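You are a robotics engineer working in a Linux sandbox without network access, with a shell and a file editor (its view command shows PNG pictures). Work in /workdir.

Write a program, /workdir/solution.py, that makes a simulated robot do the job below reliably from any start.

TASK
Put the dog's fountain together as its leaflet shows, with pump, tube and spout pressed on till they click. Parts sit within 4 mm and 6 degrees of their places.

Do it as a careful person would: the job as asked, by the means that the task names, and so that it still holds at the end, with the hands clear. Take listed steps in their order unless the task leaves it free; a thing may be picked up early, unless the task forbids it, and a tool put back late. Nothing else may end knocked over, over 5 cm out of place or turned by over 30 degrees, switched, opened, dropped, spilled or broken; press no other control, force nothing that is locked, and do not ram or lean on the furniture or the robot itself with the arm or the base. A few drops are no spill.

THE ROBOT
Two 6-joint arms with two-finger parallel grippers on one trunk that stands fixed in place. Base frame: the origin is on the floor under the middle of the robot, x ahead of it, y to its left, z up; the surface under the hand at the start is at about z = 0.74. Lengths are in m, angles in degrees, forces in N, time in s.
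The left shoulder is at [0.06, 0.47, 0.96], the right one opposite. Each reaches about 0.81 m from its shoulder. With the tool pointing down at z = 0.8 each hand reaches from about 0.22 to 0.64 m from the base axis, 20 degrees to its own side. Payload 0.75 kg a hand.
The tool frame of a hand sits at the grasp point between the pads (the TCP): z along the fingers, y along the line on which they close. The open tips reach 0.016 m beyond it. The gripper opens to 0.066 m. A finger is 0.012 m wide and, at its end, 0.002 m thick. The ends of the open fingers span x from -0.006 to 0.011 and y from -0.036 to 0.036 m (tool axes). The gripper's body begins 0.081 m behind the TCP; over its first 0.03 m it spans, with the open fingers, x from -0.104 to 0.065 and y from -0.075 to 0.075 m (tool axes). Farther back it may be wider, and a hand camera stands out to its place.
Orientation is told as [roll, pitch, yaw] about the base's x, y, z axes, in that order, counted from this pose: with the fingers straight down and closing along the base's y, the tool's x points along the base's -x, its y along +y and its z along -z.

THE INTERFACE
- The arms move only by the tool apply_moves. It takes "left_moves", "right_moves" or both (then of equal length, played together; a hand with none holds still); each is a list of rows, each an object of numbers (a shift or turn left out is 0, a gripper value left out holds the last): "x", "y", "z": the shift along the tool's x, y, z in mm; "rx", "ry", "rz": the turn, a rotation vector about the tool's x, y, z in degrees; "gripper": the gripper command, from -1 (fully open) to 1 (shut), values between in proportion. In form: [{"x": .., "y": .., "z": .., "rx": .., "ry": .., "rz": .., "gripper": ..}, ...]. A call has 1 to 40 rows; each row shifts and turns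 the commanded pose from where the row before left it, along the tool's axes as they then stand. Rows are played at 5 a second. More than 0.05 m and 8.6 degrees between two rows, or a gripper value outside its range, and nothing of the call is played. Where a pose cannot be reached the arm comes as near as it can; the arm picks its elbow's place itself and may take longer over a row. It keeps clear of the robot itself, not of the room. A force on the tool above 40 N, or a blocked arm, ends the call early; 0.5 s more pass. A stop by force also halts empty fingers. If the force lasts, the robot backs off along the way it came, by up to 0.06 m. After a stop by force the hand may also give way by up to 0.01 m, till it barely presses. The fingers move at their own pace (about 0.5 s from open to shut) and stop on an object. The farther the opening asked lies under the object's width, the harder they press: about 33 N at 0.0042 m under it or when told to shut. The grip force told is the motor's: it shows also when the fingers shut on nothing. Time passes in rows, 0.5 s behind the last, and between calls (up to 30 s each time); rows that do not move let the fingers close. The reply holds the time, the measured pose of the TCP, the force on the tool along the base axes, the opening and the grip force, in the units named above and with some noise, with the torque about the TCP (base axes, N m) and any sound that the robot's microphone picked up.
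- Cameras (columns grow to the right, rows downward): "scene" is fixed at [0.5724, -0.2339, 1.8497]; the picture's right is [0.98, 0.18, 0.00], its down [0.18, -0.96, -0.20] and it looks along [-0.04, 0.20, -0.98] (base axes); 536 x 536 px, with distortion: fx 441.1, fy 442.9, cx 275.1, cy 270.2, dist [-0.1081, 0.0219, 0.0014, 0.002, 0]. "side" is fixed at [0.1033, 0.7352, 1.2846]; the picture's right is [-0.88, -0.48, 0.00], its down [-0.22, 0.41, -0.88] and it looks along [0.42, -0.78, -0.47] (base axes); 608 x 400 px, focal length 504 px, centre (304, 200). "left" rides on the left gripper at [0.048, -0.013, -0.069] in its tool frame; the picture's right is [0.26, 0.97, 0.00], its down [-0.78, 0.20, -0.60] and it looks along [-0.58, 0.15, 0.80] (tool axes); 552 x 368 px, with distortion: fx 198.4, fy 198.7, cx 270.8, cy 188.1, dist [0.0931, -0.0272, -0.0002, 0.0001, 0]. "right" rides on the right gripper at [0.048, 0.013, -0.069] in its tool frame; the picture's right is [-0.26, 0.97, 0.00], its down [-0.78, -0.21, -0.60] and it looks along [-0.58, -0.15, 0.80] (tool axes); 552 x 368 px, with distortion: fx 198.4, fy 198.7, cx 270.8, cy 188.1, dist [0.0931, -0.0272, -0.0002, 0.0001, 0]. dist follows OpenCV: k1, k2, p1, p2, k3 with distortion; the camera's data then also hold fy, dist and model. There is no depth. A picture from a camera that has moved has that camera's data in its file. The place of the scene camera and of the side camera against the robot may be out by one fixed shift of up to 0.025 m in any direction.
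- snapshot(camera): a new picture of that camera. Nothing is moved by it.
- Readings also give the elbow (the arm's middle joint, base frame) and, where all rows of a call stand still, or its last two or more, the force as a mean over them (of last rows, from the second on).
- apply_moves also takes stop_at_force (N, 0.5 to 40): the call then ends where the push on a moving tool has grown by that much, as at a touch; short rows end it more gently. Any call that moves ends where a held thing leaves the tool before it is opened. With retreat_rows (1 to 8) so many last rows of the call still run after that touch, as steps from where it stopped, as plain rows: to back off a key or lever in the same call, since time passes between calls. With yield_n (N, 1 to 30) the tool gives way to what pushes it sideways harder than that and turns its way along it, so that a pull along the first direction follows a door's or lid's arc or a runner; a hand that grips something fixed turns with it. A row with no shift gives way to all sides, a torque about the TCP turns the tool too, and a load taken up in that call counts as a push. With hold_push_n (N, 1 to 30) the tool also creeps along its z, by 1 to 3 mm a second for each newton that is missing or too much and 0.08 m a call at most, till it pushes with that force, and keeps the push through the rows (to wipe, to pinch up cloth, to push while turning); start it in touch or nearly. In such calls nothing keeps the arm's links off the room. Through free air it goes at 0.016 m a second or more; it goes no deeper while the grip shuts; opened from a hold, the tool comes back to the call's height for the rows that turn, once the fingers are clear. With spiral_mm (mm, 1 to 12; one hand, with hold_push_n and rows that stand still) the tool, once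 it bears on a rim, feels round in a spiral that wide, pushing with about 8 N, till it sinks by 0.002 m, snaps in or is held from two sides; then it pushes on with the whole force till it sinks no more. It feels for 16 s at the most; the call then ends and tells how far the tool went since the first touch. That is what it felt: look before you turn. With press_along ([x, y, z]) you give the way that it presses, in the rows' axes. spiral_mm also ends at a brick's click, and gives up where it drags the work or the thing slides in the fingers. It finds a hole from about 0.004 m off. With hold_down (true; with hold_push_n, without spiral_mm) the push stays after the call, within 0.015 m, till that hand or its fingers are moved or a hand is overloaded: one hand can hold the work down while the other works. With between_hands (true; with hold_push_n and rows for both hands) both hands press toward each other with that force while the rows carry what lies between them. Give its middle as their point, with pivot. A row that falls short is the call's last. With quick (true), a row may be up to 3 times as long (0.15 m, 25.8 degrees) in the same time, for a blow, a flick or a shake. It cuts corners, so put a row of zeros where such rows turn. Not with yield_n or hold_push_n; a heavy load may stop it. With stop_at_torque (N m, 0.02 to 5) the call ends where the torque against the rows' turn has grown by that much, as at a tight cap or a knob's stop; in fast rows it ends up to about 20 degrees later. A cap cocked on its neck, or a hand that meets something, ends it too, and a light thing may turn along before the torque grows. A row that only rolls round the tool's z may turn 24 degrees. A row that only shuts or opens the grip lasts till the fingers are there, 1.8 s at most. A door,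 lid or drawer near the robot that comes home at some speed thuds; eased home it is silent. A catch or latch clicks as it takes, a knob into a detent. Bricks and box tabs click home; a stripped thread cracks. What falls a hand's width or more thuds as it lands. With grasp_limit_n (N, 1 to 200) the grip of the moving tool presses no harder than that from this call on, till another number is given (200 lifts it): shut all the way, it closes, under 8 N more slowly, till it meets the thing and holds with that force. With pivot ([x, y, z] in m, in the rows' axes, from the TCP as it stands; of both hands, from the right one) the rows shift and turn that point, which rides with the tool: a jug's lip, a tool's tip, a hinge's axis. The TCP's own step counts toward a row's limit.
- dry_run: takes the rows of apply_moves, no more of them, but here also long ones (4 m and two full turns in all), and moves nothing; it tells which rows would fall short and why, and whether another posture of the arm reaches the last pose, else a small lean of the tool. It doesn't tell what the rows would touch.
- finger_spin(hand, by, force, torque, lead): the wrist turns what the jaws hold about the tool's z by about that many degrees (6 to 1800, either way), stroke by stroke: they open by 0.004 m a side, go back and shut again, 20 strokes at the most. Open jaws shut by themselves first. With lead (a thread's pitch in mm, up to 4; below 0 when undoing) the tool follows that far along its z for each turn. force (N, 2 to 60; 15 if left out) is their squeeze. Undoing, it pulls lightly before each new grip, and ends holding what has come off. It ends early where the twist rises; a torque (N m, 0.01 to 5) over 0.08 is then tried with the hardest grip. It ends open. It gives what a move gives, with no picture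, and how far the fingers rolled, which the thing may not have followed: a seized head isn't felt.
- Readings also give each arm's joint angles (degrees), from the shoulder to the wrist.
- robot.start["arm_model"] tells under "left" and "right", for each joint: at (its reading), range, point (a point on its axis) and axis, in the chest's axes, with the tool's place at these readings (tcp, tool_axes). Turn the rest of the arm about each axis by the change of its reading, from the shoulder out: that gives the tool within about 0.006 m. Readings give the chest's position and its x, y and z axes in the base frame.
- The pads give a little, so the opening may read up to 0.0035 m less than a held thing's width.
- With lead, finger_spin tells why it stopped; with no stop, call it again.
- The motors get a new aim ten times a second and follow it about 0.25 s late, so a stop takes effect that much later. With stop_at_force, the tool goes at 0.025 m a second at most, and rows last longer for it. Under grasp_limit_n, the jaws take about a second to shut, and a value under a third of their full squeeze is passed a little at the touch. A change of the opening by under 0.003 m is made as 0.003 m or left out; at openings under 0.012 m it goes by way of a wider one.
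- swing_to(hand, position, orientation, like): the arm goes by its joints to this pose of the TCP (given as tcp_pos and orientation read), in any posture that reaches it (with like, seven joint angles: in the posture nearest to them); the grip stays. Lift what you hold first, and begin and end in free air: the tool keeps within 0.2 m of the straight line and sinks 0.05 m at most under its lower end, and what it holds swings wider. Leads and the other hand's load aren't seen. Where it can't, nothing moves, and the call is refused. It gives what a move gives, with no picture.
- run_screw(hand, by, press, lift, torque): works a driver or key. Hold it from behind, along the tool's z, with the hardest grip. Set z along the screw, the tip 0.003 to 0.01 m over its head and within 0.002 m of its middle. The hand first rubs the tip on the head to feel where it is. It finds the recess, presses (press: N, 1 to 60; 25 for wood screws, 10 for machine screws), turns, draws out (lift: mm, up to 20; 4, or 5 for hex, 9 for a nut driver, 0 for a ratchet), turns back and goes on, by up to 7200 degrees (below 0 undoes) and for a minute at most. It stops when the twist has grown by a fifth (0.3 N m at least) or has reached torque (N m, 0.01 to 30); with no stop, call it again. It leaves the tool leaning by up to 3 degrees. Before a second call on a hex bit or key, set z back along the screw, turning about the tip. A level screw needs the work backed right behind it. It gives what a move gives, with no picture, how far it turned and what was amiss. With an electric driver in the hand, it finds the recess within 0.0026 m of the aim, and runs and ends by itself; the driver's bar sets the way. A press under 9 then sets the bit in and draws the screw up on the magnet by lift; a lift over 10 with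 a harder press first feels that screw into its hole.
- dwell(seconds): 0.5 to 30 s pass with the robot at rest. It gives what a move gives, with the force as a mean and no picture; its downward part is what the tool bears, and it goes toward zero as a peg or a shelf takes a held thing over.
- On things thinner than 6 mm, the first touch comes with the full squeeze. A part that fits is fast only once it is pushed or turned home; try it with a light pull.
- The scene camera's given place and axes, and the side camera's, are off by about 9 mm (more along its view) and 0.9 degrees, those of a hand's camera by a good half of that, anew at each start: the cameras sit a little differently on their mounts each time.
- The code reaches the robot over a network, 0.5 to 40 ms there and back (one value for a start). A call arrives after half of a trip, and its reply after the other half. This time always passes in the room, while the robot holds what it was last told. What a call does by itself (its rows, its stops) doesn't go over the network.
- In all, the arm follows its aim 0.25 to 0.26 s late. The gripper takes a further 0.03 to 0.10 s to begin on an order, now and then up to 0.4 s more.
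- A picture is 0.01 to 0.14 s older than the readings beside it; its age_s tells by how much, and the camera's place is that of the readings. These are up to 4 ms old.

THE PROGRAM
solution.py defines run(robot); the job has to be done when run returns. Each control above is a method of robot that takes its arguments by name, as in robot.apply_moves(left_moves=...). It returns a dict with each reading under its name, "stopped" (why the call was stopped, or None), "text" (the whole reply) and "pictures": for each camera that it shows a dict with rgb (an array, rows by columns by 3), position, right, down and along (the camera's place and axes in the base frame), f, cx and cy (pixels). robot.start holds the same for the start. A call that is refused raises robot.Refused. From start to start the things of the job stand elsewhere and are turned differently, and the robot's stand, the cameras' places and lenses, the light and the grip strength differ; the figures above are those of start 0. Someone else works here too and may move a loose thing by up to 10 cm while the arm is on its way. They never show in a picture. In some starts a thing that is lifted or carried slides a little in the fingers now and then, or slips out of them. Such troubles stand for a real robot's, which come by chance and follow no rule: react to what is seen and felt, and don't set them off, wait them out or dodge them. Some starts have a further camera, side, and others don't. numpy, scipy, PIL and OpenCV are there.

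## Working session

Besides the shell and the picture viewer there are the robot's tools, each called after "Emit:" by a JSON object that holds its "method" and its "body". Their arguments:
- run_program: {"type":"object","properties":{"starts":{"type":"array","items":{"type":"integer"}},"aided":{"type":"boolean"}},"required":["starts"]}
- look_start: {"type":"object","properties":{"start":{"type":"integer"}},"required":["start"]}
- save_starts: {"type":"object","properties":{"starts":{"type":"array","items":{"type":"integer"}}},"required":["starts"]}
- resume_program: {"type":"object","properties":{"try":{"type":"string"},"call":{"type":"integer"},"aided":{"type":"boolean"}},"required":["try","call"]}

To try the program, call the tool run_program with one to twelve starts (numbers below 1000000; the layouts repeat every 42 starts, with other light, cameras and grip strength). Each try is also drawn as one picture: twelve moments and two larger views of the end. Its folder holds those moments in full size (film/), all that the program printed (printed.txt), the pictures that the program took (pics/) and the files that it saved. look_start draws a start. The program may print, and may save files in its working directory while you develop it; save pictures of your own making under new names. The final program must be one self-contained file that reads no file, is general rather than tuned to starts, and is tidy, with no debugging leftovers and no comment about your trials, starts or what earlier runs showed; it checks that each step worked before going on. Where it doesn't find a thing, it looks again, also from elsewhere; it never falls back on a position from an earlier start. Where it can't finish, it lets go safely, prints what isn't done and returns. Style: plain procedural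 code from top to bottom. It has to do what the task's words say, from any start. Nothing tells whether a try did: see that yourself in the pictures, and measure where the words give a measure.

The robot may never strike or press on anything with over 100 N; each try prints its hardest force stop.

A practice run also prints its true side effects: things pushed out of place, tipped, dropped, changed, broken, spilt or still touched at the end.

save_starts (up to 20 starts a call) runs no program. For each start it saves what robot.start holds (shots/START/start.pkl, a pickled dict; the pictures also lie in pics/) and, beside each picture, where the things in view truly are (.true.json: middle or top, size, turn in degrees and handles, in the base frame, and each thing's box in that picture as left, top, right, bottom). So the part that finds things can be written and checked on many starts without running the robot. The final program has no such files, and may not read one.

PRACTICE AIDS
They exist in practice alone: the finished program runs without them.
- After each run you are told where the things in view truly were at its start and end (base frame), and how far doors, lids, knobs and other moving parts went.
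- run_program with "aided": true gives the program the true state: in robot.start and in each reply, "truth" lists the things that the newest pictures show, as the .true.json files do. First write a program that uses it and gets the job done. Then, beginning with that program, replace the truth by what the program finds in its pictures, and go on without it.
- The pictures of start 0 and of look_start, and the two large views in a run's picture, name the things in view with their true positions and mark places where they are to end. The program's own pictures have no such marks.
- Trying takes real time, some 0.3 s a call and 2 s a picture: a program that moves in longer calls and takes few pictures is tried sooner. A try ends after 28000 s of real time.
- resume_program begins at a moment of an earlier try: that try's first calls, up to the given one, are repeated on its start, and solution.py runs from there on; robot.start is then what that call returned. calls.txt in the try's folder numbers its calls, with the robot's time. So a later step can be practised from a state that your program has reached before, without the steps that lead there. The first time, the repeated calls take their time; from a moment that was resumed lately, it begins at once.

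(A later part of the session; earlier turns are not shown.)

```bash
cd /workdir/work && cat src/p5*.py src/p6*.py
```

```text
# ---------------------------------------------------------------- finding things

PARTS = ("basin", "tray", "plate", "ring", "cap", "first filter", "second filter", "pump", "tube")
GROUND = np.stack(np.meshgrid(np.arange(0.17, 0.72, 0.002), np.arange(-0.76, 0.66, 0.002), indexing="ij"), axis=-1)
# What stands out from above: its tone, its radius and its height.
SPOTS = {"basin": [(BLUE, 0.03, 0.07)], "tray": [(DARK, 0.009, 0.02)], "plate": [(DARK, 0.009, 0.02)],
         "filter": [(DARK, 0.026, 0.012)], "pump": [(DARK, 0.02, 0.02)], "ring": [(BLUE, 0.03, 0.015)],
         "cap": [(BLUE, 0.02, 0.018)], "tube": [(DARK, 0.005, 0.075), (BLUE, 0.01, 0.05)]}
# The least and the most brightness and blueness of each part, against the white in the picture.
COLOURS = {"basin": (0.15, 1.1, -0.03, 0.6), "tray": (0.4, 2, -0.2, 0.2), "plate": (0.3, 2, -0.2, 0.2),
           "filter": (0.05, 0.42, -0.15, 0.2), "pump": (0.1, 0.6, -0.15, 0.2), "ring": (0.15, 0.8, 0.2, 0.9),
           "cap": (0.3, 1.1, 0.25, 0.9), "tube": (0.38, 2, -0.22, 0.15), "board": (0, 9, -1, 1)}
# The tilts, in degrees, at which a round part may come to lie on a floor, or against something.
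FALLEN = {"tube": (90,), "pump": (90, 145), "cap": (53, 90, 180), "ring": (90,), "filter": (90,)}
PROPPED = {"tube": (55,), "pump": (), "cap": (), "ring": (20, 50), "filter": (15, 50)}
FLOORS = {"board": 0, "basin": 0.006, "tray": 0.0044, "plate": 0.01}


def top_view(view, height):
    """The tones as seen from straight above at this height, and where the picture has any."""
    points = apply(inverse(camera_pose(view)), np.dstack([GROUND, np.zeros(GROUND.shape[:2]) + height]))
    pixels = project(view, points)
    shown = ~view.covered[pixel_indices(view, pixels)] & (np.linalg.norm(points[..., :2], axis=-1) < 1.5 * points[..., 2])
    shown &= np.linalg.norm(points, axis=-1) < (0.38 if view.camera in HANDS else np.inf)
    return cv2.remap(view.tones, pixels.astype(np.float32), None, cv2.INTER_LINEAR, borderMode=cv2.BORDER_REPLICATE), shown


def floor_under(name, points):
    """The height on which this part would come to lie at each of the points."""
    if name in world.done or name == "basin":
        return np.full(points.shape[:-1], place_of(name)[2, 3] if name in world.done else BOARD_TOP)
    floor = np.full(points.shape[:-1], BOARD_TOP - 0.01 * SHAPES[kind_of(name)].round)
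    for other, height in FLOORS.items():
        if other != name and other in world.parts and world.parts[other].base not in HANDS:
            if other == "basin" and name in FLOORS:
                height = FITTINGS[name].seats[0][2, 3]
            inside = beyond_footprint(other, place_of(other), points) < 0
            floor[inside] = np.maximum(floor[inside], place_of(other)[2, 3] + height)
    return floor


def right_colour(view, kind, pose):
    where = pixel_indices(view, project(view, apply(pose, SHAPES[kind].flesh)))
    if view.covered[where].all():
        return True
    red, green, blue = np.median(view.rgb[where][~view.covered[where]], axis=0) / view.white
    darkest, brightest, least, most = COLOURS[kind]
    return darkest < (red + green + blue) / 3 < brightest and least < (blue - red) / (blue + red + 1e-6) < most


def merit(fit):
    return fit.share * fit.matched ** 0.2 if fit else 0


def is_refuted(kind, pose):
    return any(kind == other and np.linalg.norm(middle_of(kind, pose) - middle_of(kind, wrong)) < 0.015
               and abs(pose[:3, 2] @ wrong[:3, 2]) > 0.9 and pose[2, 2] * wrong[2, 2] > -0.5 for other, wrong in world.refuted)


def best_fit(view, name, groups, deviation):
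    """The best fit of the right colour, from one search near each group of guessed poses."""
    camera, kind = camera_pose(view), kind_of(name)
    fits = [match(view, lambda pose: shown_edges(view, name, pose), inverse(camera) @ np.array(group), np.diag(deviation ** 2))
            for group in groups]
    return max((fit for fit in fits if fit and fit.matched > (20 if view.camera in HANDS else 0)
                and right_colour(view, kind, fit.pose) and not is_refuted(kind, camera @ fit.pose)), key=merit, default=None)


def resting(kind, pose):
    """What to expect of a loose part that is seen at this pose: its pose and the doubt about it."""
    middle = middle_of(kind, pose)
    floor = floor_under(kind, middle[None, :2])[0] if kind != "board" else BOARD_TOP
    if kind == "board" or not is_askew(pose) and abs(floor - BOARD_TOP) < MM:
        return pose_of([pose[0, 3], pose[1, 3], BOARD_TOP], about_z(yaw_of(pose))), doubt(50, 0.3, 0.2, 20)
    for tilt in FALLEN.get(kind, ()):
        rest = lying(kind, np.r_[middle[:2], floor], tilt * DEG, np.arctan2(pose[1, 2], pose[0, 2]))
        if abs(tilt_of(pose) - tilt * DEG) < 12 * DEG and abs(middle_of(kind, rest)[2] - middle[2]) < 0.01:
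            return rest @ pose_of(0, about_z(yaw_of(inverse(rest) @ pose))), doubt(50, 1.5, 2.5, 20)
    return pose, doubt(50, 7, 12, 20)


def adopt(view, name, fit):
    """Take a fit for the thing's new place. A fitted part takes the basin along, turned as little as may be."""
    pose = camera_pose(view) @ fit.pose
    if name in ("basin", *world.done) and name in world.parts:
        flip = pose_of(0, about_z(np.pi * (gap_between(pose, place_of(name))[1] > np.pi / 2)))
        moved = pose @ flip @ inverse(place_of(name)) @ place_of("basin")
        new_stay("basin", resting("basin", moved)[0], doubt(6, 0.3, 0.2, 3))
    else:
        record(view, new_stay(name, *resting(kind_of(name), pose)), fit)
        solve()


def find_board(view):
    tones, shown = top_view(view, BOARD_TOP)
    bright = shown & (tones[..., 0] < 0.55 * np.percentile(tones[shown][:, 0], 20))
    yellow = np.clip(128 + 200 * tones[..., 1] / np.minimum(tones[..., 0], -1), 108, 255).astype(np.uint8)
    limit = cv2.threshold(yellow[bright], 0, 255, cv2.THRESH_OTSU)[0]
    beige = cv2.morphologyEx((bright & (yellow > limit)).astype(np.uint8), cv2.MORPH_OPEN, np.ones((5, 5), np.uint8))
    cover_of_board = cv2.boxFilter(beige.astype(np.float32), -1, (430, 165), borderType=cv2.BORDER_CONSTANT)
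    x, y = GROUND[np.unravel_index(np.argmax(cover_of_board), beige.shape)]
    groups = [[pose_of([x, y + shift, BOARD_TOP], about_z(yaw * DEG)) for yaw in (-4, 0, 4)] for shift in (-0.04, 0, 0.04)]
    fit = best_fit(view, "board", groups, doubt(15, 12, 0.1, 2))
    if fit and fit.share > 0.2:
        adopt(view, "board", fit)
        return fit


def rim_contrast(channel):
    """How much bluer it is just inside than just outside of the basin's outline, in the best of all turns."""
    patch = GROUND[:151, :151] - GROUND[75, 75]
    outlines = [beyond_footprint("basin", pose_of(0, about_z(yaw * DEG)), patch) for yaw in range(0, 180, 8)]
    return np.max([cv2.filter2D(channel, -1, -np.sign(outline) * (np.abs(outline) < 0.012)) for outline in outlines], axis=0)


def blob_contrast(channel, radius):
    """How much a round patch stands out from all sides; an edge counts for little."""
    along_x, along_y = np.gradient(cv2.GaussianBlur(channel, (0, 0), 0.7 * radius / 0.002))
    (xx, xy), yy = np.gradient(along_x), np.gradient(along_y, axis=1)
    return -(xx + yy) - 0.7 * np.hypot(xx - yy, 2 * xy)


def peaks_of(contrast, allowed, radius, count):
    """The places of the highest peaks, on or near the board."""
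    peaks = contrast >= cv2.dilate(contrast, np.ones((int(radius / 0.002) + 5,) * 2, np.uint8))
    peaks &= allowed & (beyond_footprint("board", place_of("board"), GROUND) < 0.08)
    return list(GROUND[peaks][np.argsort(-contrast[peaks])[:count]])


def spots(view, name):
    """Places where something stands out as this part would. From far off, all other parts' places are left out;
    from near by, only the small ones'."""
    free = np.ones(GROUND.shape[:2], bool)
    for other, stay in world.parts.items():
        solid = stay.kind == kind_of(name) or stay.base is None and (view.camera == "scene" or other not in FLOORS)
        if solid and other not in (name, "board", "peg", "basin" * (name in world.done)) and tilt_of(stay.pose) < 30 * DEG:
            free &= beyond_footprint(stay.kind, place_of(other), GROUND) > 4 * MM
    for tone, radius, height in SPOTS[kind_of(name)]:
        tones, shown = top_view(view, floor_under(name, GROUND) + height)
        channel = tones @ tone.astype(np.float32)
        contrast = rim_contrast(np.clip(channel, 0, 25) * shown) if name == "basin" else blob_contrast(channel, radius)
        yield from peaks_of(contrast, free & shown, radius, 3 if name == "basin" else 6)


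def changed_places(view, earlier):
    """Where two pictures of the scene camera differ most."""
    (tones, shown), (before, _) = top_view(view, BOARD_TOP + 0.02), top_view(earlier, BOARD_TOP + 0.02)
    change = np.linalg.norm(cv2.GaussianBlur(tones - before, (0, 0), 1.5), axis=-1)
    return peaks_of(blob_contrast(np.minimum(change, 30), 0.03), shown, 0.05, 4)


def cover_large_edges(view):
    """Leave out the edges of the large things: two of them side by side look like the tube."""
    covered = view.covered.astype(np.uint8)
    for name in FLOORS.keys() & world.parts.keys():
        pose = inverse(camera_pose(view)) @ place_of(name)
        covered[pixel_indices(view, project(view, apply(pose, shown_edges(view, name, pose)[:, 0])))] = 1
    view.covered = cv2.dilate(covered, np.ones((7, 7), np.uint8)) > 0
    view.slopes.clear()


def find(view, name, hints=()):
    """Search the whole picture for a part: upright, and from near by also in its seat or fallen over."""
    kind, near = kind_of(name), view.camera in HANDS
    form, places = SHAPES[kind], np.array([*hints, *spots(view, name)]).reshape(-1, 2)
    points = np.c_[places, floor_under(name, places)]
    yaws = [0] if form.round else np.arange(0, 180, 12) * DEG
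    groups = [[pose_of(point, about_z(yaw)) for yaw in yaws] for point in points]
    if near and name in ORDER and name not in world.done and FITTINGS[kind].mate in ("basin", *world.done):
        groups += [[place_of("basin") @ seat] for seat in free_seats(name)]
    fit = best_fit(view, name, groups, doubt(8 if kind == "basin" else 6, 3, 0.5, 0.01 if form.round else 4))
    if near and not (fit and fit.share > 0.75):
        if kind == "tube":
            cover_large_edges(view)
        if form.round:
            groups = [[lying(kind, point, tilt * DEG, heading) for heading in HEADINGS[::2]]
                      for point in points for tilt in FALLEN[kind] + PROPPED[kind]]
        askew = best_fit(view, name, groups, doubt(6, 18 if kind == "tube" else 8, 6, 0.01 if form.round else 4))
        if merit(askew) > 1.08 * merit(fit) and askew.share > 0.6:
            fit = askew
    if fit and fit.share > (0.55 if near else 0.45):
        adopt(view, name, fit)
        return fit
# ---------------------------------------------------------------- getting about

def held_by(hand):
    return next((name for name, stay in world.parts.items() if stay.base == hand), None)


def corners_of(name):
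    return apply(place_of(name), SHAPES[kind_of(name)].hull)


def safe_height(hand):
    """The height of the TCP from which hand and load pass over everything."""
    load = held_by(hand)
    top = max([BOARD_TOP + SHAPES["tube"].height] + [corners_of(name)[:, 2].max() for name in world.parts if name != load])
    hang = tool_pose(hand)[2, 3] - corners_of(load)[:, 2].min() if load else 0
    return top + max(hang, TIP) + 0.03


def rise(hand):
    now = tool_pose(hand)
    if now[2, 3] < safe_height(hand) - 8 * MM:
        glide(hand, raised(now, safe_height(hand) - now[2, 3]), 0.02)


def travel(hand, goal):
    """Up, across with the joints turning evenly, and down to the goal."""
    rise(hand)
    if world.arms[hand].adrift:
        anchor(hand)
    first, last = tool_pose(hand), within_reach(hand, raised(goal, max(0, safe_height(hand) - goal[2, 3])))
    start, end = world.arms[hand].q, joints_for(hand, last)
    count = int(max(gap_between(first, last)[0] / 0.035, np.abs(end - start).max() / (6 * DEG))) + 1
    poses = []
    for share in np.arange(1, count + 1) / count:
        pose = tool_pose(hand, start + share * (end - start))
        poses.append(within_reach(hand, raised(pose, first[2, 3] + share * (last[2, 3] - first[2, 3]) - pose[2, 3])))
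    follow(hand, poses)
    if last[2, 3] > goal[2, 3]:
        glide(hand, goal, 0.02)


def park(hand):
    """Out of the way of the other arm and of the scene camera."""
    heading = np.sign(SHOULDER[hand][1]) * 25 * DEG
    pose = pose_of(SHOULDER[hand] + about_z(heading) @ [0.25, 0, 0.02], hand_axes(heading))
    if gap_between(tool_pose(hand), pose)[0] > 0.06:
        travel(hand, pose)


def take_turn(hand):
    park(HANDS[1 - HANDS.index(hand)])


def viewpoint(hand, point, spin, lean, distance):
    """A pose from which the hand's camera sees a point clear of the fingers."""
    axes = hand_axes(bearing(hand, point) + spin * DEG, lean * DEG)
    pose = pose_of(point - axes @ (distance * unit(np.array([-0.22, 0, 1])) + mount(hand)[:3, 3]), axes)
    return within_reach(hand, raised(pose, max(0, safe_height(hand) + 0.01 - pose[2, 3])))


def distance_from(hand, point):
    return np.linalg.norm(np.asarray(point)[..., :2] - SHOULDER[hand][:2], axis=-1)
```

```bash
cd /workdir/work && cat src/p7*.py
```

```text
# ---------------------------------------------------------------- planning

def fitting(mate, seat, entries, home, grip, width, reach, relay, clicks=False, sides=(0,)):
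    """How a part goes onto its mate, all in mm: the height of its foot above the basin's, the heights above
    that at which it enters something and under which it is in, the height and width at which it is held,
    how far beyond the arm's easy reach it can be fitted, and the cost of setting it down on the way."""
    return SimpleNamespace(mate=mate, seats=[pose_of([x * MM, 0, seat * MM]) for x in sides], entries=np.array(entries) * MM,
                           home=home * MM, grip=grip * MM, width=width * MM, reach=reach * MM, relay=relay, clicks=clicks)


FITTINGS = {"pump": fitting("basin", 6, [4], 3.3, 19, 39.8, 65, 1.5, clicks=True),
            "ring": fitting("pump", 11, [25], 6, 15, 57.6, 65, 1.5),
            "tube": fitting("pump", 36, [10], 4.5, 42, 16, 115, 5, clicks=True),
            "tray": fitting("tube", 46, [66, 29], 6, 19, 29.5, 115, 3),
            "filter": fitting("tray", 50.4, [3.5], 2.5, 13.5, 52, 115, 1.5, sides=(-56, 56)),
            "plate": fitting("tube", 68, [44, 7], 4.5, 22, 31.5, 125, 3),
            "cap": fitting("tube", 102, [10], 5, 20, 41.5, 125, 1.5, clicks=True)}
ORDER = ("pump", "ring", "tube", "tray", "first filter", "second filter", "plate", "cap")
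EASY_REACH = 0.58
MIDDLE = np.array([0.42, 0])                         # of the ground that both hands reach
HAND_BOXES = (((-27, 27), (-80, 80), (-99, -71)), ((40, 67), (-30, 30), (-88, -61)),
              ((-125, -45), (-35, 35), (-140, -92)), ((-40, 40), (-40, 40), (-200, -110)))
HAND_BODY = np.concatenate([np.stack(np.meshgrid(*[np.linspace(low, high, (high - low) // 18 + 2) for low, high in box]), -1).reshape(-1, 3)
                            for box in HAND_BOXES]) * MM
HEADINGS = np.arange(0, 360, 10) * DEG


def opening_for(name):
    """How wide the jaws open round a thing; less if it lies, as it may then be close to something."""
    if name == "basin":
        return 0.035
    return min(OPEN, FITTINGS[kind_of(name)].width + (0.01 if tilt_of(place_of(name)) > 45 * DEG else 0.018))


def hand_points(width):
    corners = finger_corners(width)
    rings = np.concatenate([corners, (corners + np.roll(corners, 1, axis=2)) / 2], axis=2)
    return np.concatenate([np.linspace(rings[:, :-1], rings[:, 1:], 4, endpoint=False).reshape(-1, 3), HAND_BODY])


def layout(name, pose):
    """Where everything is if this thing is at that pose."""
    carried = {other: pose @ stay.pose for other, stay in world.parts.items() if stay.base == name}
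    places = {**{other: place_of(other) for other in world.parts}, **carried, name: pose}
    return {**places, "corners": places["basin"]}


def clearance(tools, width, places):
    """The least gap between the hand at each of these poses and the things in their places."""
    points = np.einsum("nij,pj->npi", tools[:, :3, :3], hand_points(width)) + tools[:, None, :3, 3]
    gaps = points[..., 2] - (BOARD_TOP - 0.01)
    for name, pose in places.items():
        form, local = SHAPES[kind_of(name)], apply(inverse(pose), points)
        near = (np.abs(local[..., 0]) < form.half[0] + 0.015) & (np.abs(local[..., 1]) < form.half[1] + 0.015)
        near &= local[..., 2] < form.height + 0.015
        gaps[near] = np.minimum(gaps[near], distance_to(kind_of(name), local[near]))
    return gaps.min(1)


def effort(hand, tools, slack=0.0):
    """How awkward these poses are for an arm, which must also be able to come to them from above."""
    lean, q = np.arccos(np.clip(-tools[..., 2, 2], -1, 1)) / DEG, joints_for(hand, tools) / DEG
    straightness = np.interp(stretch(hand, tools), [0.55, 0.562, 0.575, REACH], [0, 0.1, 0.45, 3])   # it makes the arm's aim unsteady
    costs = straightness + (lean / 30) ** 2 + (q[..., 5] / 110) ** 2 + (q[..., 3] / 50) ** 2
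    able = (lean < 58 + 1000 * slack) & reachable(hand, tools, slack) & reachable(hand, raised(tools, 0.05), slack)
    return np.where(able, costs, np.inf)


def pose_costs(hand, tools, width, places, slack=0.0, lifts=(0,)):
    """The cost of each of these poses of the hand, among things in their places. Slack eases the margins;
    the hand must also be clear when it is lifted by so much."""
    costs, gaps = effort(hand, tools, slack), np.full(tools.shape[:-2], RIM)
    for pose in world.shunned:
        likeness = np.sum(tools[..., :3, :3] * pose[:3, :3], axis=(-2, -1)) - 3
        costs += 4 * np.exp(3 * likeness) * (np.linalg.norm(tools[..., :3, 3] - pose[:3, 3], axis=-1) < 0.02)
    for lift in lifts:
        if (able := np.isfinite(costs)).any():
            gaps[able] = np.minimum(gaps[able], clearance(raised(tools[able], lift), width, places))
            costs[gaps < 1.5 * MM - slack / 2] = np.inf
    return costs + (np.maximum(0, 9 * MM - gaps) / (4 * MM)) ** 2


def grasp_costs(hand, name, pose, grasps):
    """The cost of each way to hold a thing at this pose; a grasp is the tool's pose in the thing's frame."""
    return pose_costs(hand, pose @ grasps, opening_for(name), layout(name, pose), lifts=(0, 0.01, 0.025) if is_askew(pose) else (0,))


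def grasp_at(point, heading, lean):
    return pose_of(point, hand_axes(heading, lean)) @ pose_of(-PINCH)


def grasps_of(name, pose):
    """By heading and manner. The jaws close across the part's axis; one that has fallen over may be taken
    from any side, at other heights and by the very tips. The camera must not look straight down the tube."""
    kind = kind_of(name)
    leans, heights, depths = np.arange(-20, 56, 5), [FITTINGS[kind].grip], [0]
    if is_askew(pose):
        leans, depths = np.arange(-180, 180, 5), [0, -5.5 * MM]
        heights += {"tube": [0.022, 0.058], "cap": [0.015], "filter": [0.007]}.get(kind, [])
    if kind == "tube":
        leans = leans[np.abs(wrap(leans + 30, 180)) >= 20]
    manners = [grasp_at([0, 0, height], 0, lean * DEG) @ pose_of([0, 0, depth]) for lean in leans for height in heights for depth in depths]
    return np.array([pose_of(0, about_z(heading)) for heading in HEADINGS])[:, None] @ manners


def cheapest(plans):
    return min((plan for plan in plans if plan and np.isfinite(plan.cost)), key=lambda plan: plan.cost, default=None)


def plan_move(name, source, targets):
    """The easiest way to take a part from one pose to any of some others in one hand, or None."""
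    grasps, plans = grasps_of(name, source), []
    for hand in HANDS:
        taking = grasp_costs(hand, name, source, grasps)
        manners = np.isfinite(taking).any(0)
        for target in targets if manners.any() else []:
            giving = grasp_costs(hand, name, target, grasps[:, manners])
            giving = giving.min(0) if SHAPES[kind_of(name)].round else np.minimum(giving, np.roll(giving, len(HEADINGS) // 2, 0))
            costs = taking[:, manners] + giving
            best = np.unravel_index(np.argmin(costs), costs.shape)
            plans.append(SimpleNamespace(hand=hand, grasp=grasps[:, manners][best], target=target, cost=costs[best]))
    return cheapest(plans)


def free_seats(name):
    taken = [world.parts[other].pose for other in world.done if kind_of(other) == kind_of(name)]
    return [seat for seat in FITTINGS[kind_of(name)].seats if all(gap_between(seat, pose)[0] > 0.03 for pose in taken)]


def plan_fitting(name, source):
    """The easiest way from a pose into a free seat, or None."""
    return plan_move(name, source, [place_of("basin") @ seat for seat in free_seats(name)])


def plan_release(hand, name, targets):
    """The easiest way to hold the part in a hand at one of these poses or their like turns, or None."""
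    turns = np.array([pose_of(0, about_z(yaw)) for yaw in (HEADINGS if SHAPES[kind_of(name)].round else (0, np.pi))])
    places, plans = layout(name, place_of(name)), []
    del places[name]
    for target in targets:
        costs = pose_costs(hand, target @ turns @ inverse(world.parts[name].pose), opening_for(name), places, 6 * MM)
        plans.append(SimpleNamespace(target=target @ turns[np.argmin(costs)], cost=costs.min()))
    return cheapest(plans)


def room_at(name, places, yaw):
    """The gap that an upright thing would leave to all others at each of these places."""
    form = SHAPES[kind_of(name)]
    gaps = np.full(places.shape[:-1], 0.1)
    for other, stay in world.parts.items():
        if other not in (name, "board") and stay.base is None:
            offsets = corners_of(other)[:, :2] - places[..., None, :]
            gaps = np.minimum(gaps, beyond_footprint(kind_of(name), pose_of(0, about_z(yaw)), offsets).min(-1))
            gaps = np.minimum(gaps, beyond_footprint(stay.kind, stay.pose, places) - form.half.min())
    return gaps


def strain(distance, kind):
    """A rough cost of working on a part at this distance from the shoulder."""
    share = np.maximum(distance - EASY_REACH, 0) / FITTINGS[kind].reach
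    return 3 * share ** 2 + 40 * np.maximum(share - 1, 0)


def free_places(name, aside=False):
    """Poses on the board where a part could stand on its way to the basin, or out of the way; the handiest first."""
    kind, source, places = kind_of(name), place_of(name), GROUND[::8, ::8].reshape(-1, 2)
    form = SHAPES[kind]
    places = places[beyond_footprint("board", place_of("board"), places) < -min(form.half[0] + 0.015, 0.05)]
    first = min(HANDS, key=lambda hand: distance_from(hand, source[:3, 3]))
    rough = np.min([strain(distance_from(hand, places), "pump") + strain(distance_from(hand, place_of("basin")[:3, 3]), kind) for hand in HANDS], axis=0)
    if aside:
        rough = np.where(np.linalg.norm(places - MIDDLE, axis=1) < 0.22, np.inf, 0)
    rough += strain(distance_from(first, places), "cap") + np.linalg.norm(places - source[:2, 3], axis=1)
    choices = []
    for yaw in [0] if form.round else np.arange(0, 180, 20) * DEG:
        room = room_at(name, places, yaw)
        costs = np.where(room > 0.012, rough + (np.maximum(0, 0.06 - room) / 0.03) ** 2, np.inf)
        for _ in range(6 if form.round else 1):
            best = np.argmin(costs)
            choices.append((costs[best], pose_of([*places[best], BOARD_TOP], about_z(yaw))))
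            costs[np.linalg.norm(places - places[best], axis=1) < 0.04] = np.inf
    return [spot for cost, spot in sorted(choices, key=lambda choice: choice[0]) if np.isfinite(cost)]


def plan_relay(name, direct_cost):
    """The easiest way to a free place from which the part is then much easier to fit, or None."""
    plans = []
    for spot in free_places(name):
        if (plan := plan_move(name, place_of(name), [spot])) and (onward := plan_fitting(name, spot)):
            plan.cost += onward.cost
            if onward.cost < direct_cost - 3 and plan.cost < direct_cost + 2:
                plans.append(plan)
    return cheapest(plans)


def plan_clearing():
    """A small part that takes up the ground between the arms, and a way to put it aside; else two Nones."""
    away = {name: np.linalg.norm(place_of(name)[:2, 3] - MIDDLE) for name in ORDER
            if name not in world.done and SHAPES[kind_of(name)].round and name != "tube"}
    for name in sorted(away, key=away.get):
        if away[name] < 0.2 and (plan := plan_move(name, place_of(name), free_places(name, aside=True))):
            return name, plan
    return None, None


def askew_places(name):
    """Sets of poses at the free places: upright, then leaning ever more. A tube that does not stand, lies."""
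    kind, spots = kind_of(name), free_places(name)
    yield spots
    for tilt in () if not SHAPES[kind].round else (90,) if kind == "tube" else (15, 30, 45, 60, 75, 90, 100, 145, 180):
        yield [lying(kind, spot[:3, 3], tilt * DEG, heading) for spot in spots[:3] for heading in HEADINGS[::3]]


def plan_righting(name):
    """The way to a free place that leaves a fallen part the most upright, or else best placed for that."""
    kind, source = kind_of(name), place_of(name)
    for spots in askew_places(name):
        if spots and tilt_of(spots[0]) > max(tilt_of(source) - 20 * DEG, 80 * DEG):
            onward = [plan_move(name, spot, [lying(kind, np.r_[spot[:2, 3], BOARD_TOP], tilt_of(spot) - (90 if kind == "tube" else 60) * DEG, 0)])
                      for spot in spots]
            spots = [spot for spot, plan in zip(spots, onward) if plan and plan.cost < cheapest(onward).cost + 3]
        if plan := plan_move(name, source, spots):
            return plan
    return None


def plan_stroke(hand):
    """Poses of the shut fingers that draw the high side of a wedged ring outward from within, or None."""
    ring = place_of("ring")
    frame = pose_of(place_of("pump")[:3, 3], about_z(np.arctan2(-ring[1, 2], -ring[0, 2])))
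    edge = apply(inverse(frame) @ ring, 0.0215 * unit(ring[2, :3] * [1, 1, 0]) + [0, 0, 0.022]) / MM
    over_nipple = [(x, 0, 43 + (11 - x) / 3) for x in np.arange(11, edge[0] - 11, -4)[::-1]]
    way = apply(frame, MM * np.array(over_nipple + [(11.5, 0, 36), (15, 0, 35), (18.5, 0, 34.5), (22, 0, 34), (22, 0, 34)]))
    tools = np.array([pose_of(way[-1], frame[:3, :3] @ about_y(aside * DEG) @ hand_axes(heading * DEG, lean * DEG))
                      for heading in (-100, -90, -80, 80, 90, 100) for lean in range(-30, 31, 5) for aside in range(-20, 21, 10)])
    tools = tools @ pose_of(-FINGERTIPS)
    places = {name: place_of(name) for name in world.parts if name not in ("ring", "pump")}
    costs = pose_costs(hand, tools, 0, places) + (tools[:, :3, 2] @ frame[:3, 0] / 0.2) ** 2
    return [shifted(tools[np.argmin(costs)], point - way[-1]) for point in way] if np.isfinite(costs.min()) else None


def basin_costs(places, yaw, names):
    """A rough cost of fitting these parts with the basin at each of the places."""
    total = (np.maximum(0, 0.04 - room_at("basin", places, yaw)) / 0.035) ** 2
    for name in names:
        kind, source = kind_of(name), place_of(name)[:3, 3]
        for seat in FITTINGS[kind].seats:
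            away = {hand: distance_from(hand, places + (about_z(yaw) @ seat[:3, 3])[:2]) for hand in HANDS}
            ways = [strain(np.maximum(away[hand], distance_from(hand, source)), kind) for hand in HANDS]
            ways += [strain(away[hand], kind) + FITTINGS[kind].relay for hand in HANDS]
            total += np.min(ways, axis=0) / len(FITTINGS[kind].seats)
    return total


def basin_grasps():
    """Pinches of the basin's wall."""
    x, y = SHAPES["basin"].half - 2 * MM
    walls = [([along, side * y, 0.062], 0) for side in (-1, 1) for along in (-0.05, 0, 0.05)]
    walls += [([side * x, along, 0.062], 90) for side in (-1, 1) for along in (-0.03, 0, 0.03)]
    return np.array([grasp_at(point, (heading + flip) * DEG, lean * DEG)
                     for point, heading in walls for flip in (0, 180) for lean in (-10, 0, 10, 20, 30)])


def plan_shift(names, gain):
    """A slide of the basin to where these parts are easier to fit, if one is worth that much; else None."""
    now = place_of("basin")
    shifts = np.stack(np.meshgrid(*[np.arange(-0.2, 0.201, 0.01)] * 2), -1).reshape(-1, 2)
    shifts = shifts[beyond_footprint("board", place_of("board"), now[:2, 3] + shifts) < -0.04]
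    present = basin_costs(now[None, :2, 3], yaw_of(now), names)[0]
    least_room = min(0.012, room_at("basin", now[None, :2, 3], yaw_of(now))[0] - MM)
    choices = []
    for swing in np.arange(-45, 46, 15) * DEG:
        costs = basin_costs(now[:2, 3] + shifts, yaw_of(now) + swing, names) + 3 * np.linalg.norm(shifts, axis=1) + 0.7 * abs(swing)
        free = np.flatnonzero(costs < present - gain)
        for share in np.linspace(1, 0.1, 10):
            free = free[room_at("basin", now[:2, 3] + share * shifts[free], yaw_of(now) + share * swing) > (0.012 if share == 1 else least_room)]
        choices += [(costs[i], pose_of(now[:3, 3] + [*shifts[i], 0], about_z(swing) @ now[:3, :3])) for i in free]
    grasps = basin_grasps()
    off_middle = np.abs(grasps @ np.r_[PINCH, 1])[:, :2].min(1)
    taking = {hand: grasp_costs(hand, "basin", now, grasps) + off_middle / 0.05 for hand in HANDS}
    for _, target in sorted(choices, key=lambda choice: choice[0])[:150]:
        plans = []
        for hand in HANDS:
            if len(able := np.flatnonzero(np.isfinite(taking[hand]))):
                costs = taking[hand][able] + grasp_costs(hand, "basin", target, grasps[able])
                plans.append(SimpleNamespace(hand=hand, grasp=grasps[able[np.argmin(costs)]], target=target, cost=costs.min()))
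        if plan := cheapest(plans):
            return plan
    return None
```

```bash
cd /workdir/work && cat src/p8*.py
```

```text
# ---------------------------------------------------------------- looking

# How a part may have moved since it was last seen: if loose; if in a hand or on the basin; at any time in a hand.
SHIFTS = [doubt(8, 1, 1, 4)]
SLIPS = [doubt(1, 1, 1, 11), doubt(1, 3, 9, 3), doubt(1, 9, 3, 3), doubt(4, 8, 12, 5)]
CREEP = np.r_[np.array([0.25, 0.15, 2.5]) * MM, np.array([0.5, 1.5, 1.5]) * DEG]
# A ring that has caught on the pump: its tilt, and how far its middle is then beside and above the pump's foot.
WEDGES = np.array([(12, 1.3, 27.5), (17, 2.2, 29.5), (22, 3.7, 30), (29, 6, 30.5), (36, 8.6, 30), (45, 15, 29.5), (54, 20, 29)]) * [DEG, MM, MM]


def picture(camera):
    """Pictures lag behind the readings, so the arms come to rest first."""
    take_readings(world.robot.dwell(seconds=0.5))
    reply = world.robot.snapshot(camera=camera)
    listen(reply)
    return view_from(camera, reply["pictures"][camera])


def is_expected(fit):
    return fit is not None and fit.surprise < 25


def is_convincing(view, stay, fit):
    """Whether a fit is good enough for a first sight from near by."""
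    return fit.share > (0.63 if is_askew(stay.pose) else 0.55) and right_colour(view, stay.kind, fit.pose)


def resting_stay(name):
    """The stay that changes when this part is moved: a fitted part goes with the basin."""
    return world.parts["basin" if name in world.done else name]


def lose(name):
    """Forget where a part is, but not where it was."""
    world.losses.insert(0, (name, middle_of(kind_of(name), place_of(name))[:2]))
    del world.parts[name]


def loosen(stay, deviation):
    """Allow for a thing having shifted by about so much since it was last seen."""
    pose = stay.pose
    if stay.base is None:
        pose, at_rest = resting(stay.kind, pose)
        deviation = np.r_[deviation[:2], at_rest[2:5], deviation[5]]
    loosened = new_stay(stay.name, pose, deviation, stay.base)
    loosened.seen = stay.seen
    return loosened


def look(hand, *wanted, fingers=False):
    """Learn from all that a hand's camera shows. Returns whether it shows the wanted things."""
    view = picture(hand)
    if fingers:
        sight_fingers(view)
    eye, missing = camera_pose(view)[:3, 3], set(wanted)
    names = [name for name in PARTS if name in world.parts and world.parts[name].base in (None, "basin", hand)]
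    for name in sorted(names, key=lambda name: np.linalg.norm(place_of(name)[:3, 3] - eye) ** 2 / SHAPES[kind_of(name)].half[0]):
        before, fit = dict(world.parts), sight(view, name)
        stay, mover = world.parts[name], resting_stay(name)
        for deviation in (SHIFTS if mover.base is None else SLIPS) if name in wanted else ():
            if not is_expected(fit):
                loosen(mover, deviation)
                fit = sight(view, name)
        if is_expected(fit) and fit.matched > 15 and (stay.seen or stay.base or is_convincing(view, stay, fit)):
            record(view, world.parts[name], fit)
            resting_stay(name).seen = True
            missing.discard(name)
            if fingers or name in wanted:
                solve(2)
        else:
            world.parts = before
    solve(2)
    for name in missing:
        resting_stay(name).seen = False
    return not missing


def look_for_wedge(hand):
    """Whether the ring is seen to have caught on the pump; if so, its place is taken from the picture."""
    world.parts.pop("ring", None)
    look(hand)
    view, pump = picture(hand), place_of("pump")
    leaning = [pose_of([beside, 0, above], about_y(tilt)) @ pose_of([0, 0, -0.011]) for tilt, beside, above in WEDGES]
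    groups = [[pump @ pose_of(0, about_z(heading)) @ pose for heading in HEADINGS[::2]] for pose in leaning]
    fit = best_fit(view, "ring", groups + [[place_of("basin") @ FITTINGS["ring"].seats[0]]], doubt(1, 1.2, 2, 0.01))
    if fit and fit.share > 0.55 and tilt_of(pose := camera_pose(view) @ fit.pose) > 8 * DEG:
        record(view, new_stay("ring", pose, doubt(2, 2, 3, 2)), fit)
        world.parts["ring"].seen = True
    return "ring" in world.parts


def look_at(hand, name, spin=0, lean=15, distance=0.24, **options):
    take_turn(hand)
    travel(hand, viewpoint(hand, middle_of(kind_of(name), place_of(name)), spin, lean, distance))
    return look(hand, name, **options)


def nearest_hand(place):
    return min(HANDS, key=lambda hand: distance_from(hand, place))


def fountain_top():
    """The large part by which the fountain shows from above."""
    return next((name for name in ("plate", "tray") if name in world.done), "basin")


def loose_parts():
    """The fountain as far as it is built, and the parts that are not yet fitted."""
    return [fountain_top()] + [name for name in PARTS[1:] if name not in world.done]


def overlook():
    """With both arms out of the way, bring the loose parts' places up to date from the scene camera."""
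    for hand in HANDS:
        park(hand)
    view = picture("scene")
    if "board" not in world.parts and not find_board(view):
        raise Trouble("the board is not in sight")
    gone = [name for name in loose_parts() if name not in world.parts or not is_expected(sight(view, name))]
    former = {name: world.parts.pop(name) for name in gone if name != fountain_top() and name in world.parts}
    for name in gone:
        if not find(view, name) and name in former:
            world.parts[name] = former[name]
            former[name].seen = False
    return view


def sweep(name, overview):
    """Search for a part with the hands' cameras: at the likely places, then all along the board."""
    places = [place for lost, place in world.losses if lost == name][:2]
    places += changed_places(overview, world.overview)[:2] if world.overview else []
    places += [place_of("basin")[:2, 3]] if "basin" in world.parts else []
    places += list(spots(overview, name))[:3]
    places += [apply(place_of("board"), [x, y, 0])[:2] for y in (0.3, 0.1, -0.1, -0.3) for x in (-0.08, 0.08)]
    world.sweeps += 1
    for place in places:
        hand = nearest_hand(place)
        take_turn(hand)
        travel(hand, viewpoint(hand, np.r_[place, BOARD_TOP], (-40, 0, 40)[world.sweeps % 3], 5, 0.26))
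        if find(picture(hand), name, [place]):
            return
    raise Trouble(f"the {name} is not in sight")


def verify(name):
    """Whether a part has been seen from near by where it is taken to be, or can be seen there now."""
    if name not in world.parts:
        return False
    hand = nearest_hand(place_of(name)[:3, 3])
    angles = ((70, -5), (-60, 0), (0, -10)) if is_askew(place_of(name)) else ((0, 15), (40, 25))
    return resting_stay(name).seen or any(look_at(hand, name, spin, lean) for spin, lean in angles)


def survey():
    """Make sure of where the loose parts are: found from above and seen from near by."""
    view = overlook()
    world.refuted.clear()
    for name in loose_parts():
        for _ in range(5):
            if verify(name):
                break
            if name in world.parts and name != fountain_top():
                world.refuted.append((kind_of(name), place_of(name)))
                lose(name)
            sweep(name, view)
        else:
            raise Trouble(f"the {name} is not in sight")
    world.refuted.clear()
    world.overview = view


def get_bearings():
    """Learn each arm's errors by looking at a large part from several sides."""
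    overlook()
    for hand in HANDS:
        large = [name for name in ("tray", "plate", "basin") if name in world.parts]
        if not large:
            raise Trouble("the fountain's parts are not in sight")
        name = min(large, key=lambda name: distance_from(hand, place_of(name)[:3, 3]))
        for spin, lean in ((0, 15), (70, 0), (-45, 30)):
            look_at(hand, name, spin, lean, fingers=True)
        take_turn(hand)
        travel(hand, viewpoint(hand, apply(place_of("board"), [-0.06, 0, 0]), 0, 15, 0.24))
        look(hand)
    survey()
    new_stay("peg", place_of("tube"), doubt(1, 1, 1, 1))
```

```bash
cd /workdir/work && cat src/p9*.py
```

```text
# ---------------------------------------------------------------- handling

# Where to try for an opening that was missed. Pictures leave most doubt along the tool's x.
GROPING = np.array([(0, 0, 0), (-2, 0, 0), (2, 0, 0), (0.5, 1.5, 0), (-0.5, -1.5, 0), (-4, 0, 0), (4, 0, 0), (-2, 1.7, 0), (2, -1.7, 0)]) * MM


def approach(hand, name, grasp):
    """Bring the open jaws down round a thing, looking on the way. Returns the tool's pose in the thing's frame."""
    take_turn(hand)
    set_jaws(hand, opening_for(name))
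    planned = place_of(name) @ grasp
    above = corners_of(name)[:, 2].max() - apply(planned, PINCH)[2] + 0.014
    travel(hand, raised(planned, above + 0.025))
    for height in (above + 0.025, above):
        if not look(hand, name) or gap_between(place_of(name) @ grasp, planned)[0] > 0.02:
            world.parts[name].seen = False
            raise Trouble(f"the {name} is not where it was")
        goal = place_of(name) @ grasp
        if height > above:
            glide(hand, raised(goal, above), 0.01)
        settle(hand, raised(goal, above), PINCH, 1.5 * MM, 4 * MM)
    if sink(hand, goal, PINCH, 2 * MM) > 5 * MM:
        world.shunned.append(goal)
        raise Trouble(f"the fingers do not get down round the {name}")
    settle(hand, goal, PINCH, 0.9 * MM, 1.2 * MM)


def is_held(hand, name):
    """The opening tells; as the jaws stop short on the foam, there the squeeze or the picture has to."""
    if name == "ring":
        return world.arms[hand].squeeze > 0.4 or world.parts[name].seen
    return abs(world.arms[hand].width + 1.2 * MM - FITTINGS[kind_of(name)].width) < 3 * MM


def pick_up(hand, name, grasp):
    fitting = FITTINGS[kind_of(name)]
    approach(hand, name, grasp)
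    if name == "ring":
        # The foam is only nipped; the jaws take a while to come to rest on it.
        set_jaws(hand, 0.05, grasp_limit_n=1.5)
        take_readings(world.robot.dwell(seconds=2.5))
    else:
        set_jaws(hand, 0, grasp_limit_n=200)
    if not is_held(hand, name):
        set_jaws(hand, opening_for(name))
        world.parts[name].seen = False
        world.shunned.append(tool_pose(hand))
        raise Trouble(f"the fingers did not get hold of the {name}")
    held = inverse(tool_pose(hand)) @ place_of(name)
    held = shifted(held, [0, -apply(held, [0, 0, fitting.grip])[1], 0])
    world.source = place_of(name)
    new_stay(name, held, CREEP, hand)
    glide(hand, raised(tool_pose(hand), 0.02), 0.005)
    rise(hand)
    check_hold(hand, name, np.r_[np.array([0.6, 0.4, 2.5]) * MM, np.array([1.5, 3, 3]) * DEG])


def check_hold(hand, name, deviation=CREEP):
    """Look at the part in a hand, and make sure that it is still there."""
    loosen(world.parts[name], deviation)
    look(hand, name)
    if not is_held(hand, name):
        raise Trouble(f"the {name} has slipped in the fingers")


def look_at_fountain(hand):
    """Take the fountain's place afresh, as this hand sees it from where it is."""
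    loosen(world.parts["basin"], doubt(1.5, 1, 1, 0.7))
    if name := held_by(hand):
        loosen(world.parts[name], CREEP)
    look(hand, *filter(None, [name]), fountain_top())
    if not world.parts["basin"].seen:
        raise Trouble("the basin is not where it was")


def let_go(hand, name):
    """Open the jaws and draw the hand straight up."""
    pose = place_of(name)
    set_jaws(hand, opening_for(name))
    glide(hand, raised(tool_pose(hand), SHAPES[kind_of(name)].height * (name != "basin") / 2 + 0.04), 0.01)
    return pose


def set_down(hand, name, spots=()):
    """Put the part in a hand down on the board: at one of these poses, or else wherever that can be done."""
    plans = (plan_release(hand, name, choice) for choice in chain([spots], askew_places(name), [[world.source]]))
    if not (plan := next(filter(None, plans), None)):
        raise Trouble(f"there is no room to set the {name} down")
    travel(hand, raised(plan.target @ inverse(world.parts[name].pose), 0.03))
    loosen(world.parts[name], CREEP)
    look(hand, name)
    goal, foot = plan.target @ inverse(world.parts[name].pose), world.parts[name].pose[:3, 3]
    glide(hand, raised(goal, 0.018), 0.01)
    sink(hand, goal, foot, -4 * MM)
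    relax(hand)
    loosen(new_stay(name, let_go(hand, name), SHIFTS[0]), SHIFTS[0])
    look(hand, name)


def shift_basin(plan):
    """Pinch the basin's wall, lift that side a little and slide it over the board."""
    hand = plan.hand
    approach(hand, "basin", plan.grasp)
    set_jaws(hand, 0, grasp_limit_n=200)
    if not 1.5 * MM < world.arms[hand].width < 9 * MM:
        raise Trouble("the fingers did not get hold of the basin")
    goal = plan.target @ inverse(place_of("basin")) @ tool_pose(hand)
    glide(hand, raised(tool_pose(hand), 0.012), 0.004)
    glide(hand, raised(goal, 0.012), 0.01)
    lead = np.zeros(3)
    for _ in range(2):
        lead += (goal[:3, 3] - tool_pose(hand)[:3, 3]) * [0.9, 0.9, 0]
        follow(hand, [shifted(raised(goal, 0.012), lead)])
    glide(hand, raised(tool_pose(hand), goal[2, 3] - tool_pose(hand)[2, 3]), 0.004)
    new_stay("basin", resting("basin", tool_pose(hand) @ inverse(goal) @ plan.target)[0], doubt(8, 0.3, 0.2, 5))
    let_go(hand, "basin")
    look(hand, "basin")


def aim(name, seat):
    """The tool's pose that brings the held part to its seat, in line with what it goes onto."""
    mate = FITTINGS[kind_of(name)].mate
    pose = place_of("basin") @ seat
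    if mate != "basin":
        top = [seat[0, 3], 0, SHAPES[mate].height]
        off = apply(place_of(mate), top) - apply(place_of("basin") @ FITTINGS[mate].seats[0], top)
        pose = shifted(pose, off * [1, 1, 0])
    return pose @ inverse(world.parts[name].pose)


def feed_in(hand, name, seat, offset):
    """Line the held part up above each opening and lower it. Returns how high above its seat it came to rest."""
    fitting, large = FITTINGS[kind_of(name)], not SHAPES[kind_of(name)].round
    for number, entry in enumerate(fitting.entries):
        if number == 0:
            glide(hand, raised(aim(name, seat), entry + 9 * MM), 0.01)
            check_hold(hand, name)
            goal, foot = shifted(aim(name, seat), offset), world.parts[name].pose[:3, 3]
        elif (height := sink(hand, goal, foot, entry + 7 * MM)) > entry + 10 * MM:
            return height
        settle(hand, raised(goal, entry + 5 * MM), foot, 1.5 * MM if number else 0.5 * MM, 2 * MM, (0.4 if large else 3) * DEG)
    return twist_on(hand, goal, foot, entry) if name == "ring" else sink(hand, goal, foot, -4 * MM)


def twist_on(hand, goal, foot, entry):
    """The nipped ring is too narrow for the pump: let it round out at the mouth, and twist it down in loose jaws."""
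    sink(hand, goal, foot, entry - 1.5 * MM)
    settle(hand, raised(goal, entry - MM), foot, MM, 2.5 * MM, 5 * DEG)
    set_jaws(hand, 0.0545, grasp_limit_n=200)
    take_readings(world.robot.dwell(seconds=1))
    for height, twist in ((19, 8), (14, -8), (9, 8), (6, 0)):
        axes = about_z(twist * DEG) @ goal[:3, :3]
        nudge(hand, pose_of(apply(goal, foot) + [0, 0, height * MM] - axes @ foot, axes), foot, free=False)
    return 0


def press_home(hand, name, seat, clicks):
    """Push harder and harder till the click. The wrist leans against any drift to the side."""
    q, start, foot = world.arms[hand].q.copy(), tool_pose(hand), world.parts[name].pose[:3, 3]
    middle = apply(between(start, aim(name, seat), 0.5), PINCH)
    for force in range(9, 40, 3):
        now = apply(tool_pose(hand), PINCH)
        drift = now - middle
        if world.clicks > clicks or np.hypot(*drift[:2]) > 4.5 * MM or drift[2] < -8 * MM or gap_between(start, tool_pose(hand))[1] > 7 * DEG:
            break
        q[[3, 4]] -= 0.5 * np.linalg.solve(jacobian(hand, q, now)[:2, [3, 4]], drift[:2])
        bear_down(hand, q, foot, force)
    return world.clicks > clicks


def insert(hand, name, seat):
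    """Put the part in a hand into its seat."""
    fitting, clicks = FITTINGS[kind_of(name)], world.clicks
    travel(hand, raised(aim(name, seat), max(fitting.entries[0] + 0.025, 0.06)))
    if SHAPES[kind_of(name)].round:
        look_at_fountain(hand)
    if not any(feed_in(hand, name, seat, about_z(yaw_of(tool_pose(hand))) @ offset) < fitting.home for offset in GROPING):
        raise Trouble(f"the {name} does not go in")
    clicked = fitting.clicks and press_home(hand, name, seat, clicks)
    if name != "ring":
        relax(hand)
    if fitting.clicks and not clicked:
        raise Trouble(f"the {name} does not click")
    let_go(hand, name)
    confirm(hand, name, seat)


def off_seat(pose, seat):
    """How far a part is beside and above its seat, both given in the basin's frame."""
    off = apply(pose, [0, 0, 0.01]) - apply(seat, [0, 0, 0.01])
    return np.hypot(off[0], off[1]), abs(off[2])


def confirm(hand, name, seat):
    """Count a part as fitted if it has clicked or is seen to sit in its seat; else it is loose again."""
    seat = pose_of(seat[:3, 3])
    if FITTINGS[kind_of(name)].clicks:
        new_stay(name, seat, doubt(0.3, 0.5, 0.5, 0.1), "basin")
    else:
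        loosen(world.parts["basin"], doubt(2, 1, 1, 1))
        if name == "ring":
            free_ring(hand)
        new_stay(name, seat, doubt(2, 3, 3, 2), "basin")
        if not (look(hand, name) or look_at(hand, name)):
            lose(name)
            raise Trouble(f"the {name} is not in its seat")
        stay = world.parts[name]
        if max(off_seat(stay.pose, seat)) > 3.4 * MM or tilt_of(stay.pose) > 6 * DEG:
            new_stay(name, place_of(name), doubt(2, 2, 3, 2)).seen = True
            raise Trouble(f"the {name} does not sit right")
        stay.guess, stay.weight = seat, np.diag(doubt(1.2, 1, 0.5, 1) ** -2)
        solve()
    world.done.append(name)


def free_ring(hand):
    """As long as the ring is seen to be wedged on the pump, stroke it level with the shut fingers."""
    for _ in range(4):
        if not look_for_wedge(hand):
            return
        if not (poses := plan_stroke(hand)):
            break
        set_jaws(hand, 0, grasp_limit_n=200)
        travel(hand, raised(poses[0], 0.025))
        settle(hand, raised(poses[0], 0.012), FINGERTIPS, 1.2 * MM, 3 * MM, 5 * DEG)
        for pose in poses:
            nudge(hand, pose, FINGERTIPS, free=False)
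        glide(hand, raised(tool_pose(hand), 0.055), 0.01)
        set_jaws(hand, OPEN)
    raise Trouble("the ring is wedged on the pump")


# ---------------------------------------------------------------- the job

def fetch(name):
    """Take a part in the hand that can fit it, or else do what makes that possible."""
    fitting, place = FITTINGS[kind_of(name)], place_of(name)
    if name in ("pump", "ring", "tube", "tray") and not any(map(over_basin, loose_parts()[1:])):
        coming = ORDER[ORDER.index(name):3 if name != "tray" else None]
        if plan := plan_shift(coming, 1.5 if name in ("pump", "tray") else 5):
            return shift_basin(plan)
    plan = plan_fitting(name, place)
    moved, relay = name, None
    if tilt_of(place) > (35 if plan and name != "tube" else 10) * DEG:
        relay = plan_righting(name)
    elif plan is None or plan.cost > 6 + fitting.relay:
        relay = plan_relay(name, plan.cost if plan else np.inf)
        if not (plan or relay):
            moved, relay = plan_clearing()
    if relay:
        pick_up(relay.hand, moved, relay.grasp)
        return set_down(relay.hand, moved, [relay.target])
    if plan is None:
        raise Trouble(f"there is no way to bring the {name} to its seat")
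    if not SHAPES[kind_of(name)].round and not over_basin(name):
        # The part will hide the basin, so look at that first from where the hand will then be.
        take_turn(plan.hand)
        tools = np.array([plan.target @ pose_of(0, about_z(yaw)) @ plan.grasp for yaw in (0, np.pi)])
        travel(plan.hand, raised(tools[np.argmin(effort(plan.hand, tools))], fitting.entries[0] + 0.02))
        look_at_fountain(plan.hand)
    pick_up(plan.hand, name, plan.grasp)


def over_basin(name):
    return beyond_footprint("basin", place_of("basin"), place_of(name)[:3, 3]) < 0


def advance(name):
    """One move on the way to having this part in its place."""
    if "peg" not in world.parts:
        get_bearings()
    survey()
    pose = inverse(place_of("basin")) @ place_of(name)
    for seat in free_seats(name):
        beside, above = off_seat(pose, seat)
        seated = max(beside, above) < 3 * MM and tilt_of(pose) < 5 * DEG and not FITTINGS[kind_of(name)].clicks
        if seated or name == "ring" and beside < 0.025:
            look_at(hand := nearest_hand(place_of(name)[:3, 3]), name, distance=0.16)
            return confirm(hand, name, seat)
    fetch(name)
    if (hand := world.parts[name].base) in HANDS:
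        if plan := plan_release(hand, name, [place_of("basin") @ seat for seat in free_seats(name)]):
            return insert(hand, name, inverse(place_of("basin")) @ plan.target)
        world.shunned.append(world.source @ inverse(world.parts[name].pose))
        raise Trouble(f"the {name} cannot be fitted as it is held")


def regroup():
    """After a mishap: put down what a hand still holds, and lift both hands clear."""
    for hand, arm in world.arms.items():
        if (name := held_by(hand)) and (arm.width < 1.5 * MM or name == "ring" and not is_held(hand, name)):
            lose(name)
        if name := held_by(hand):
            look(hand, name)
            set_down(hand, name)
        elif arm.width < 0.01:
            set_jaws(hand, opening_for("basin"))
        rise(hand)
        set_jaws(hand, OPEN)


def attempt(step, *arguments):
    try:
        step(*arguments)
    except (Trouble, world.robot.Refused) as trouble:
        print(f"Trouble: {trouble}.")
        return False
    return True


def build():
    for name in ORDER[len(world.done):]:
        for _ in range(10):
            if name not in world.done and not attempt(advance, name) and not any(attempt(regroup) for _ in range(3)):
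                break
        if name not in world.done:
            break
    for hand in HANDS:
        attempt(set_jaws, hand, OPEN)
        attempt(park, hand)
    left = [name for name in ORDER if name not in world.done]
    print(f"Not fitted: {', '.join(left)}." if left else "The fountain is put together.")


def run(robot):
    world.robot = robot
    start_knowledge(robot.start)
    build()
```

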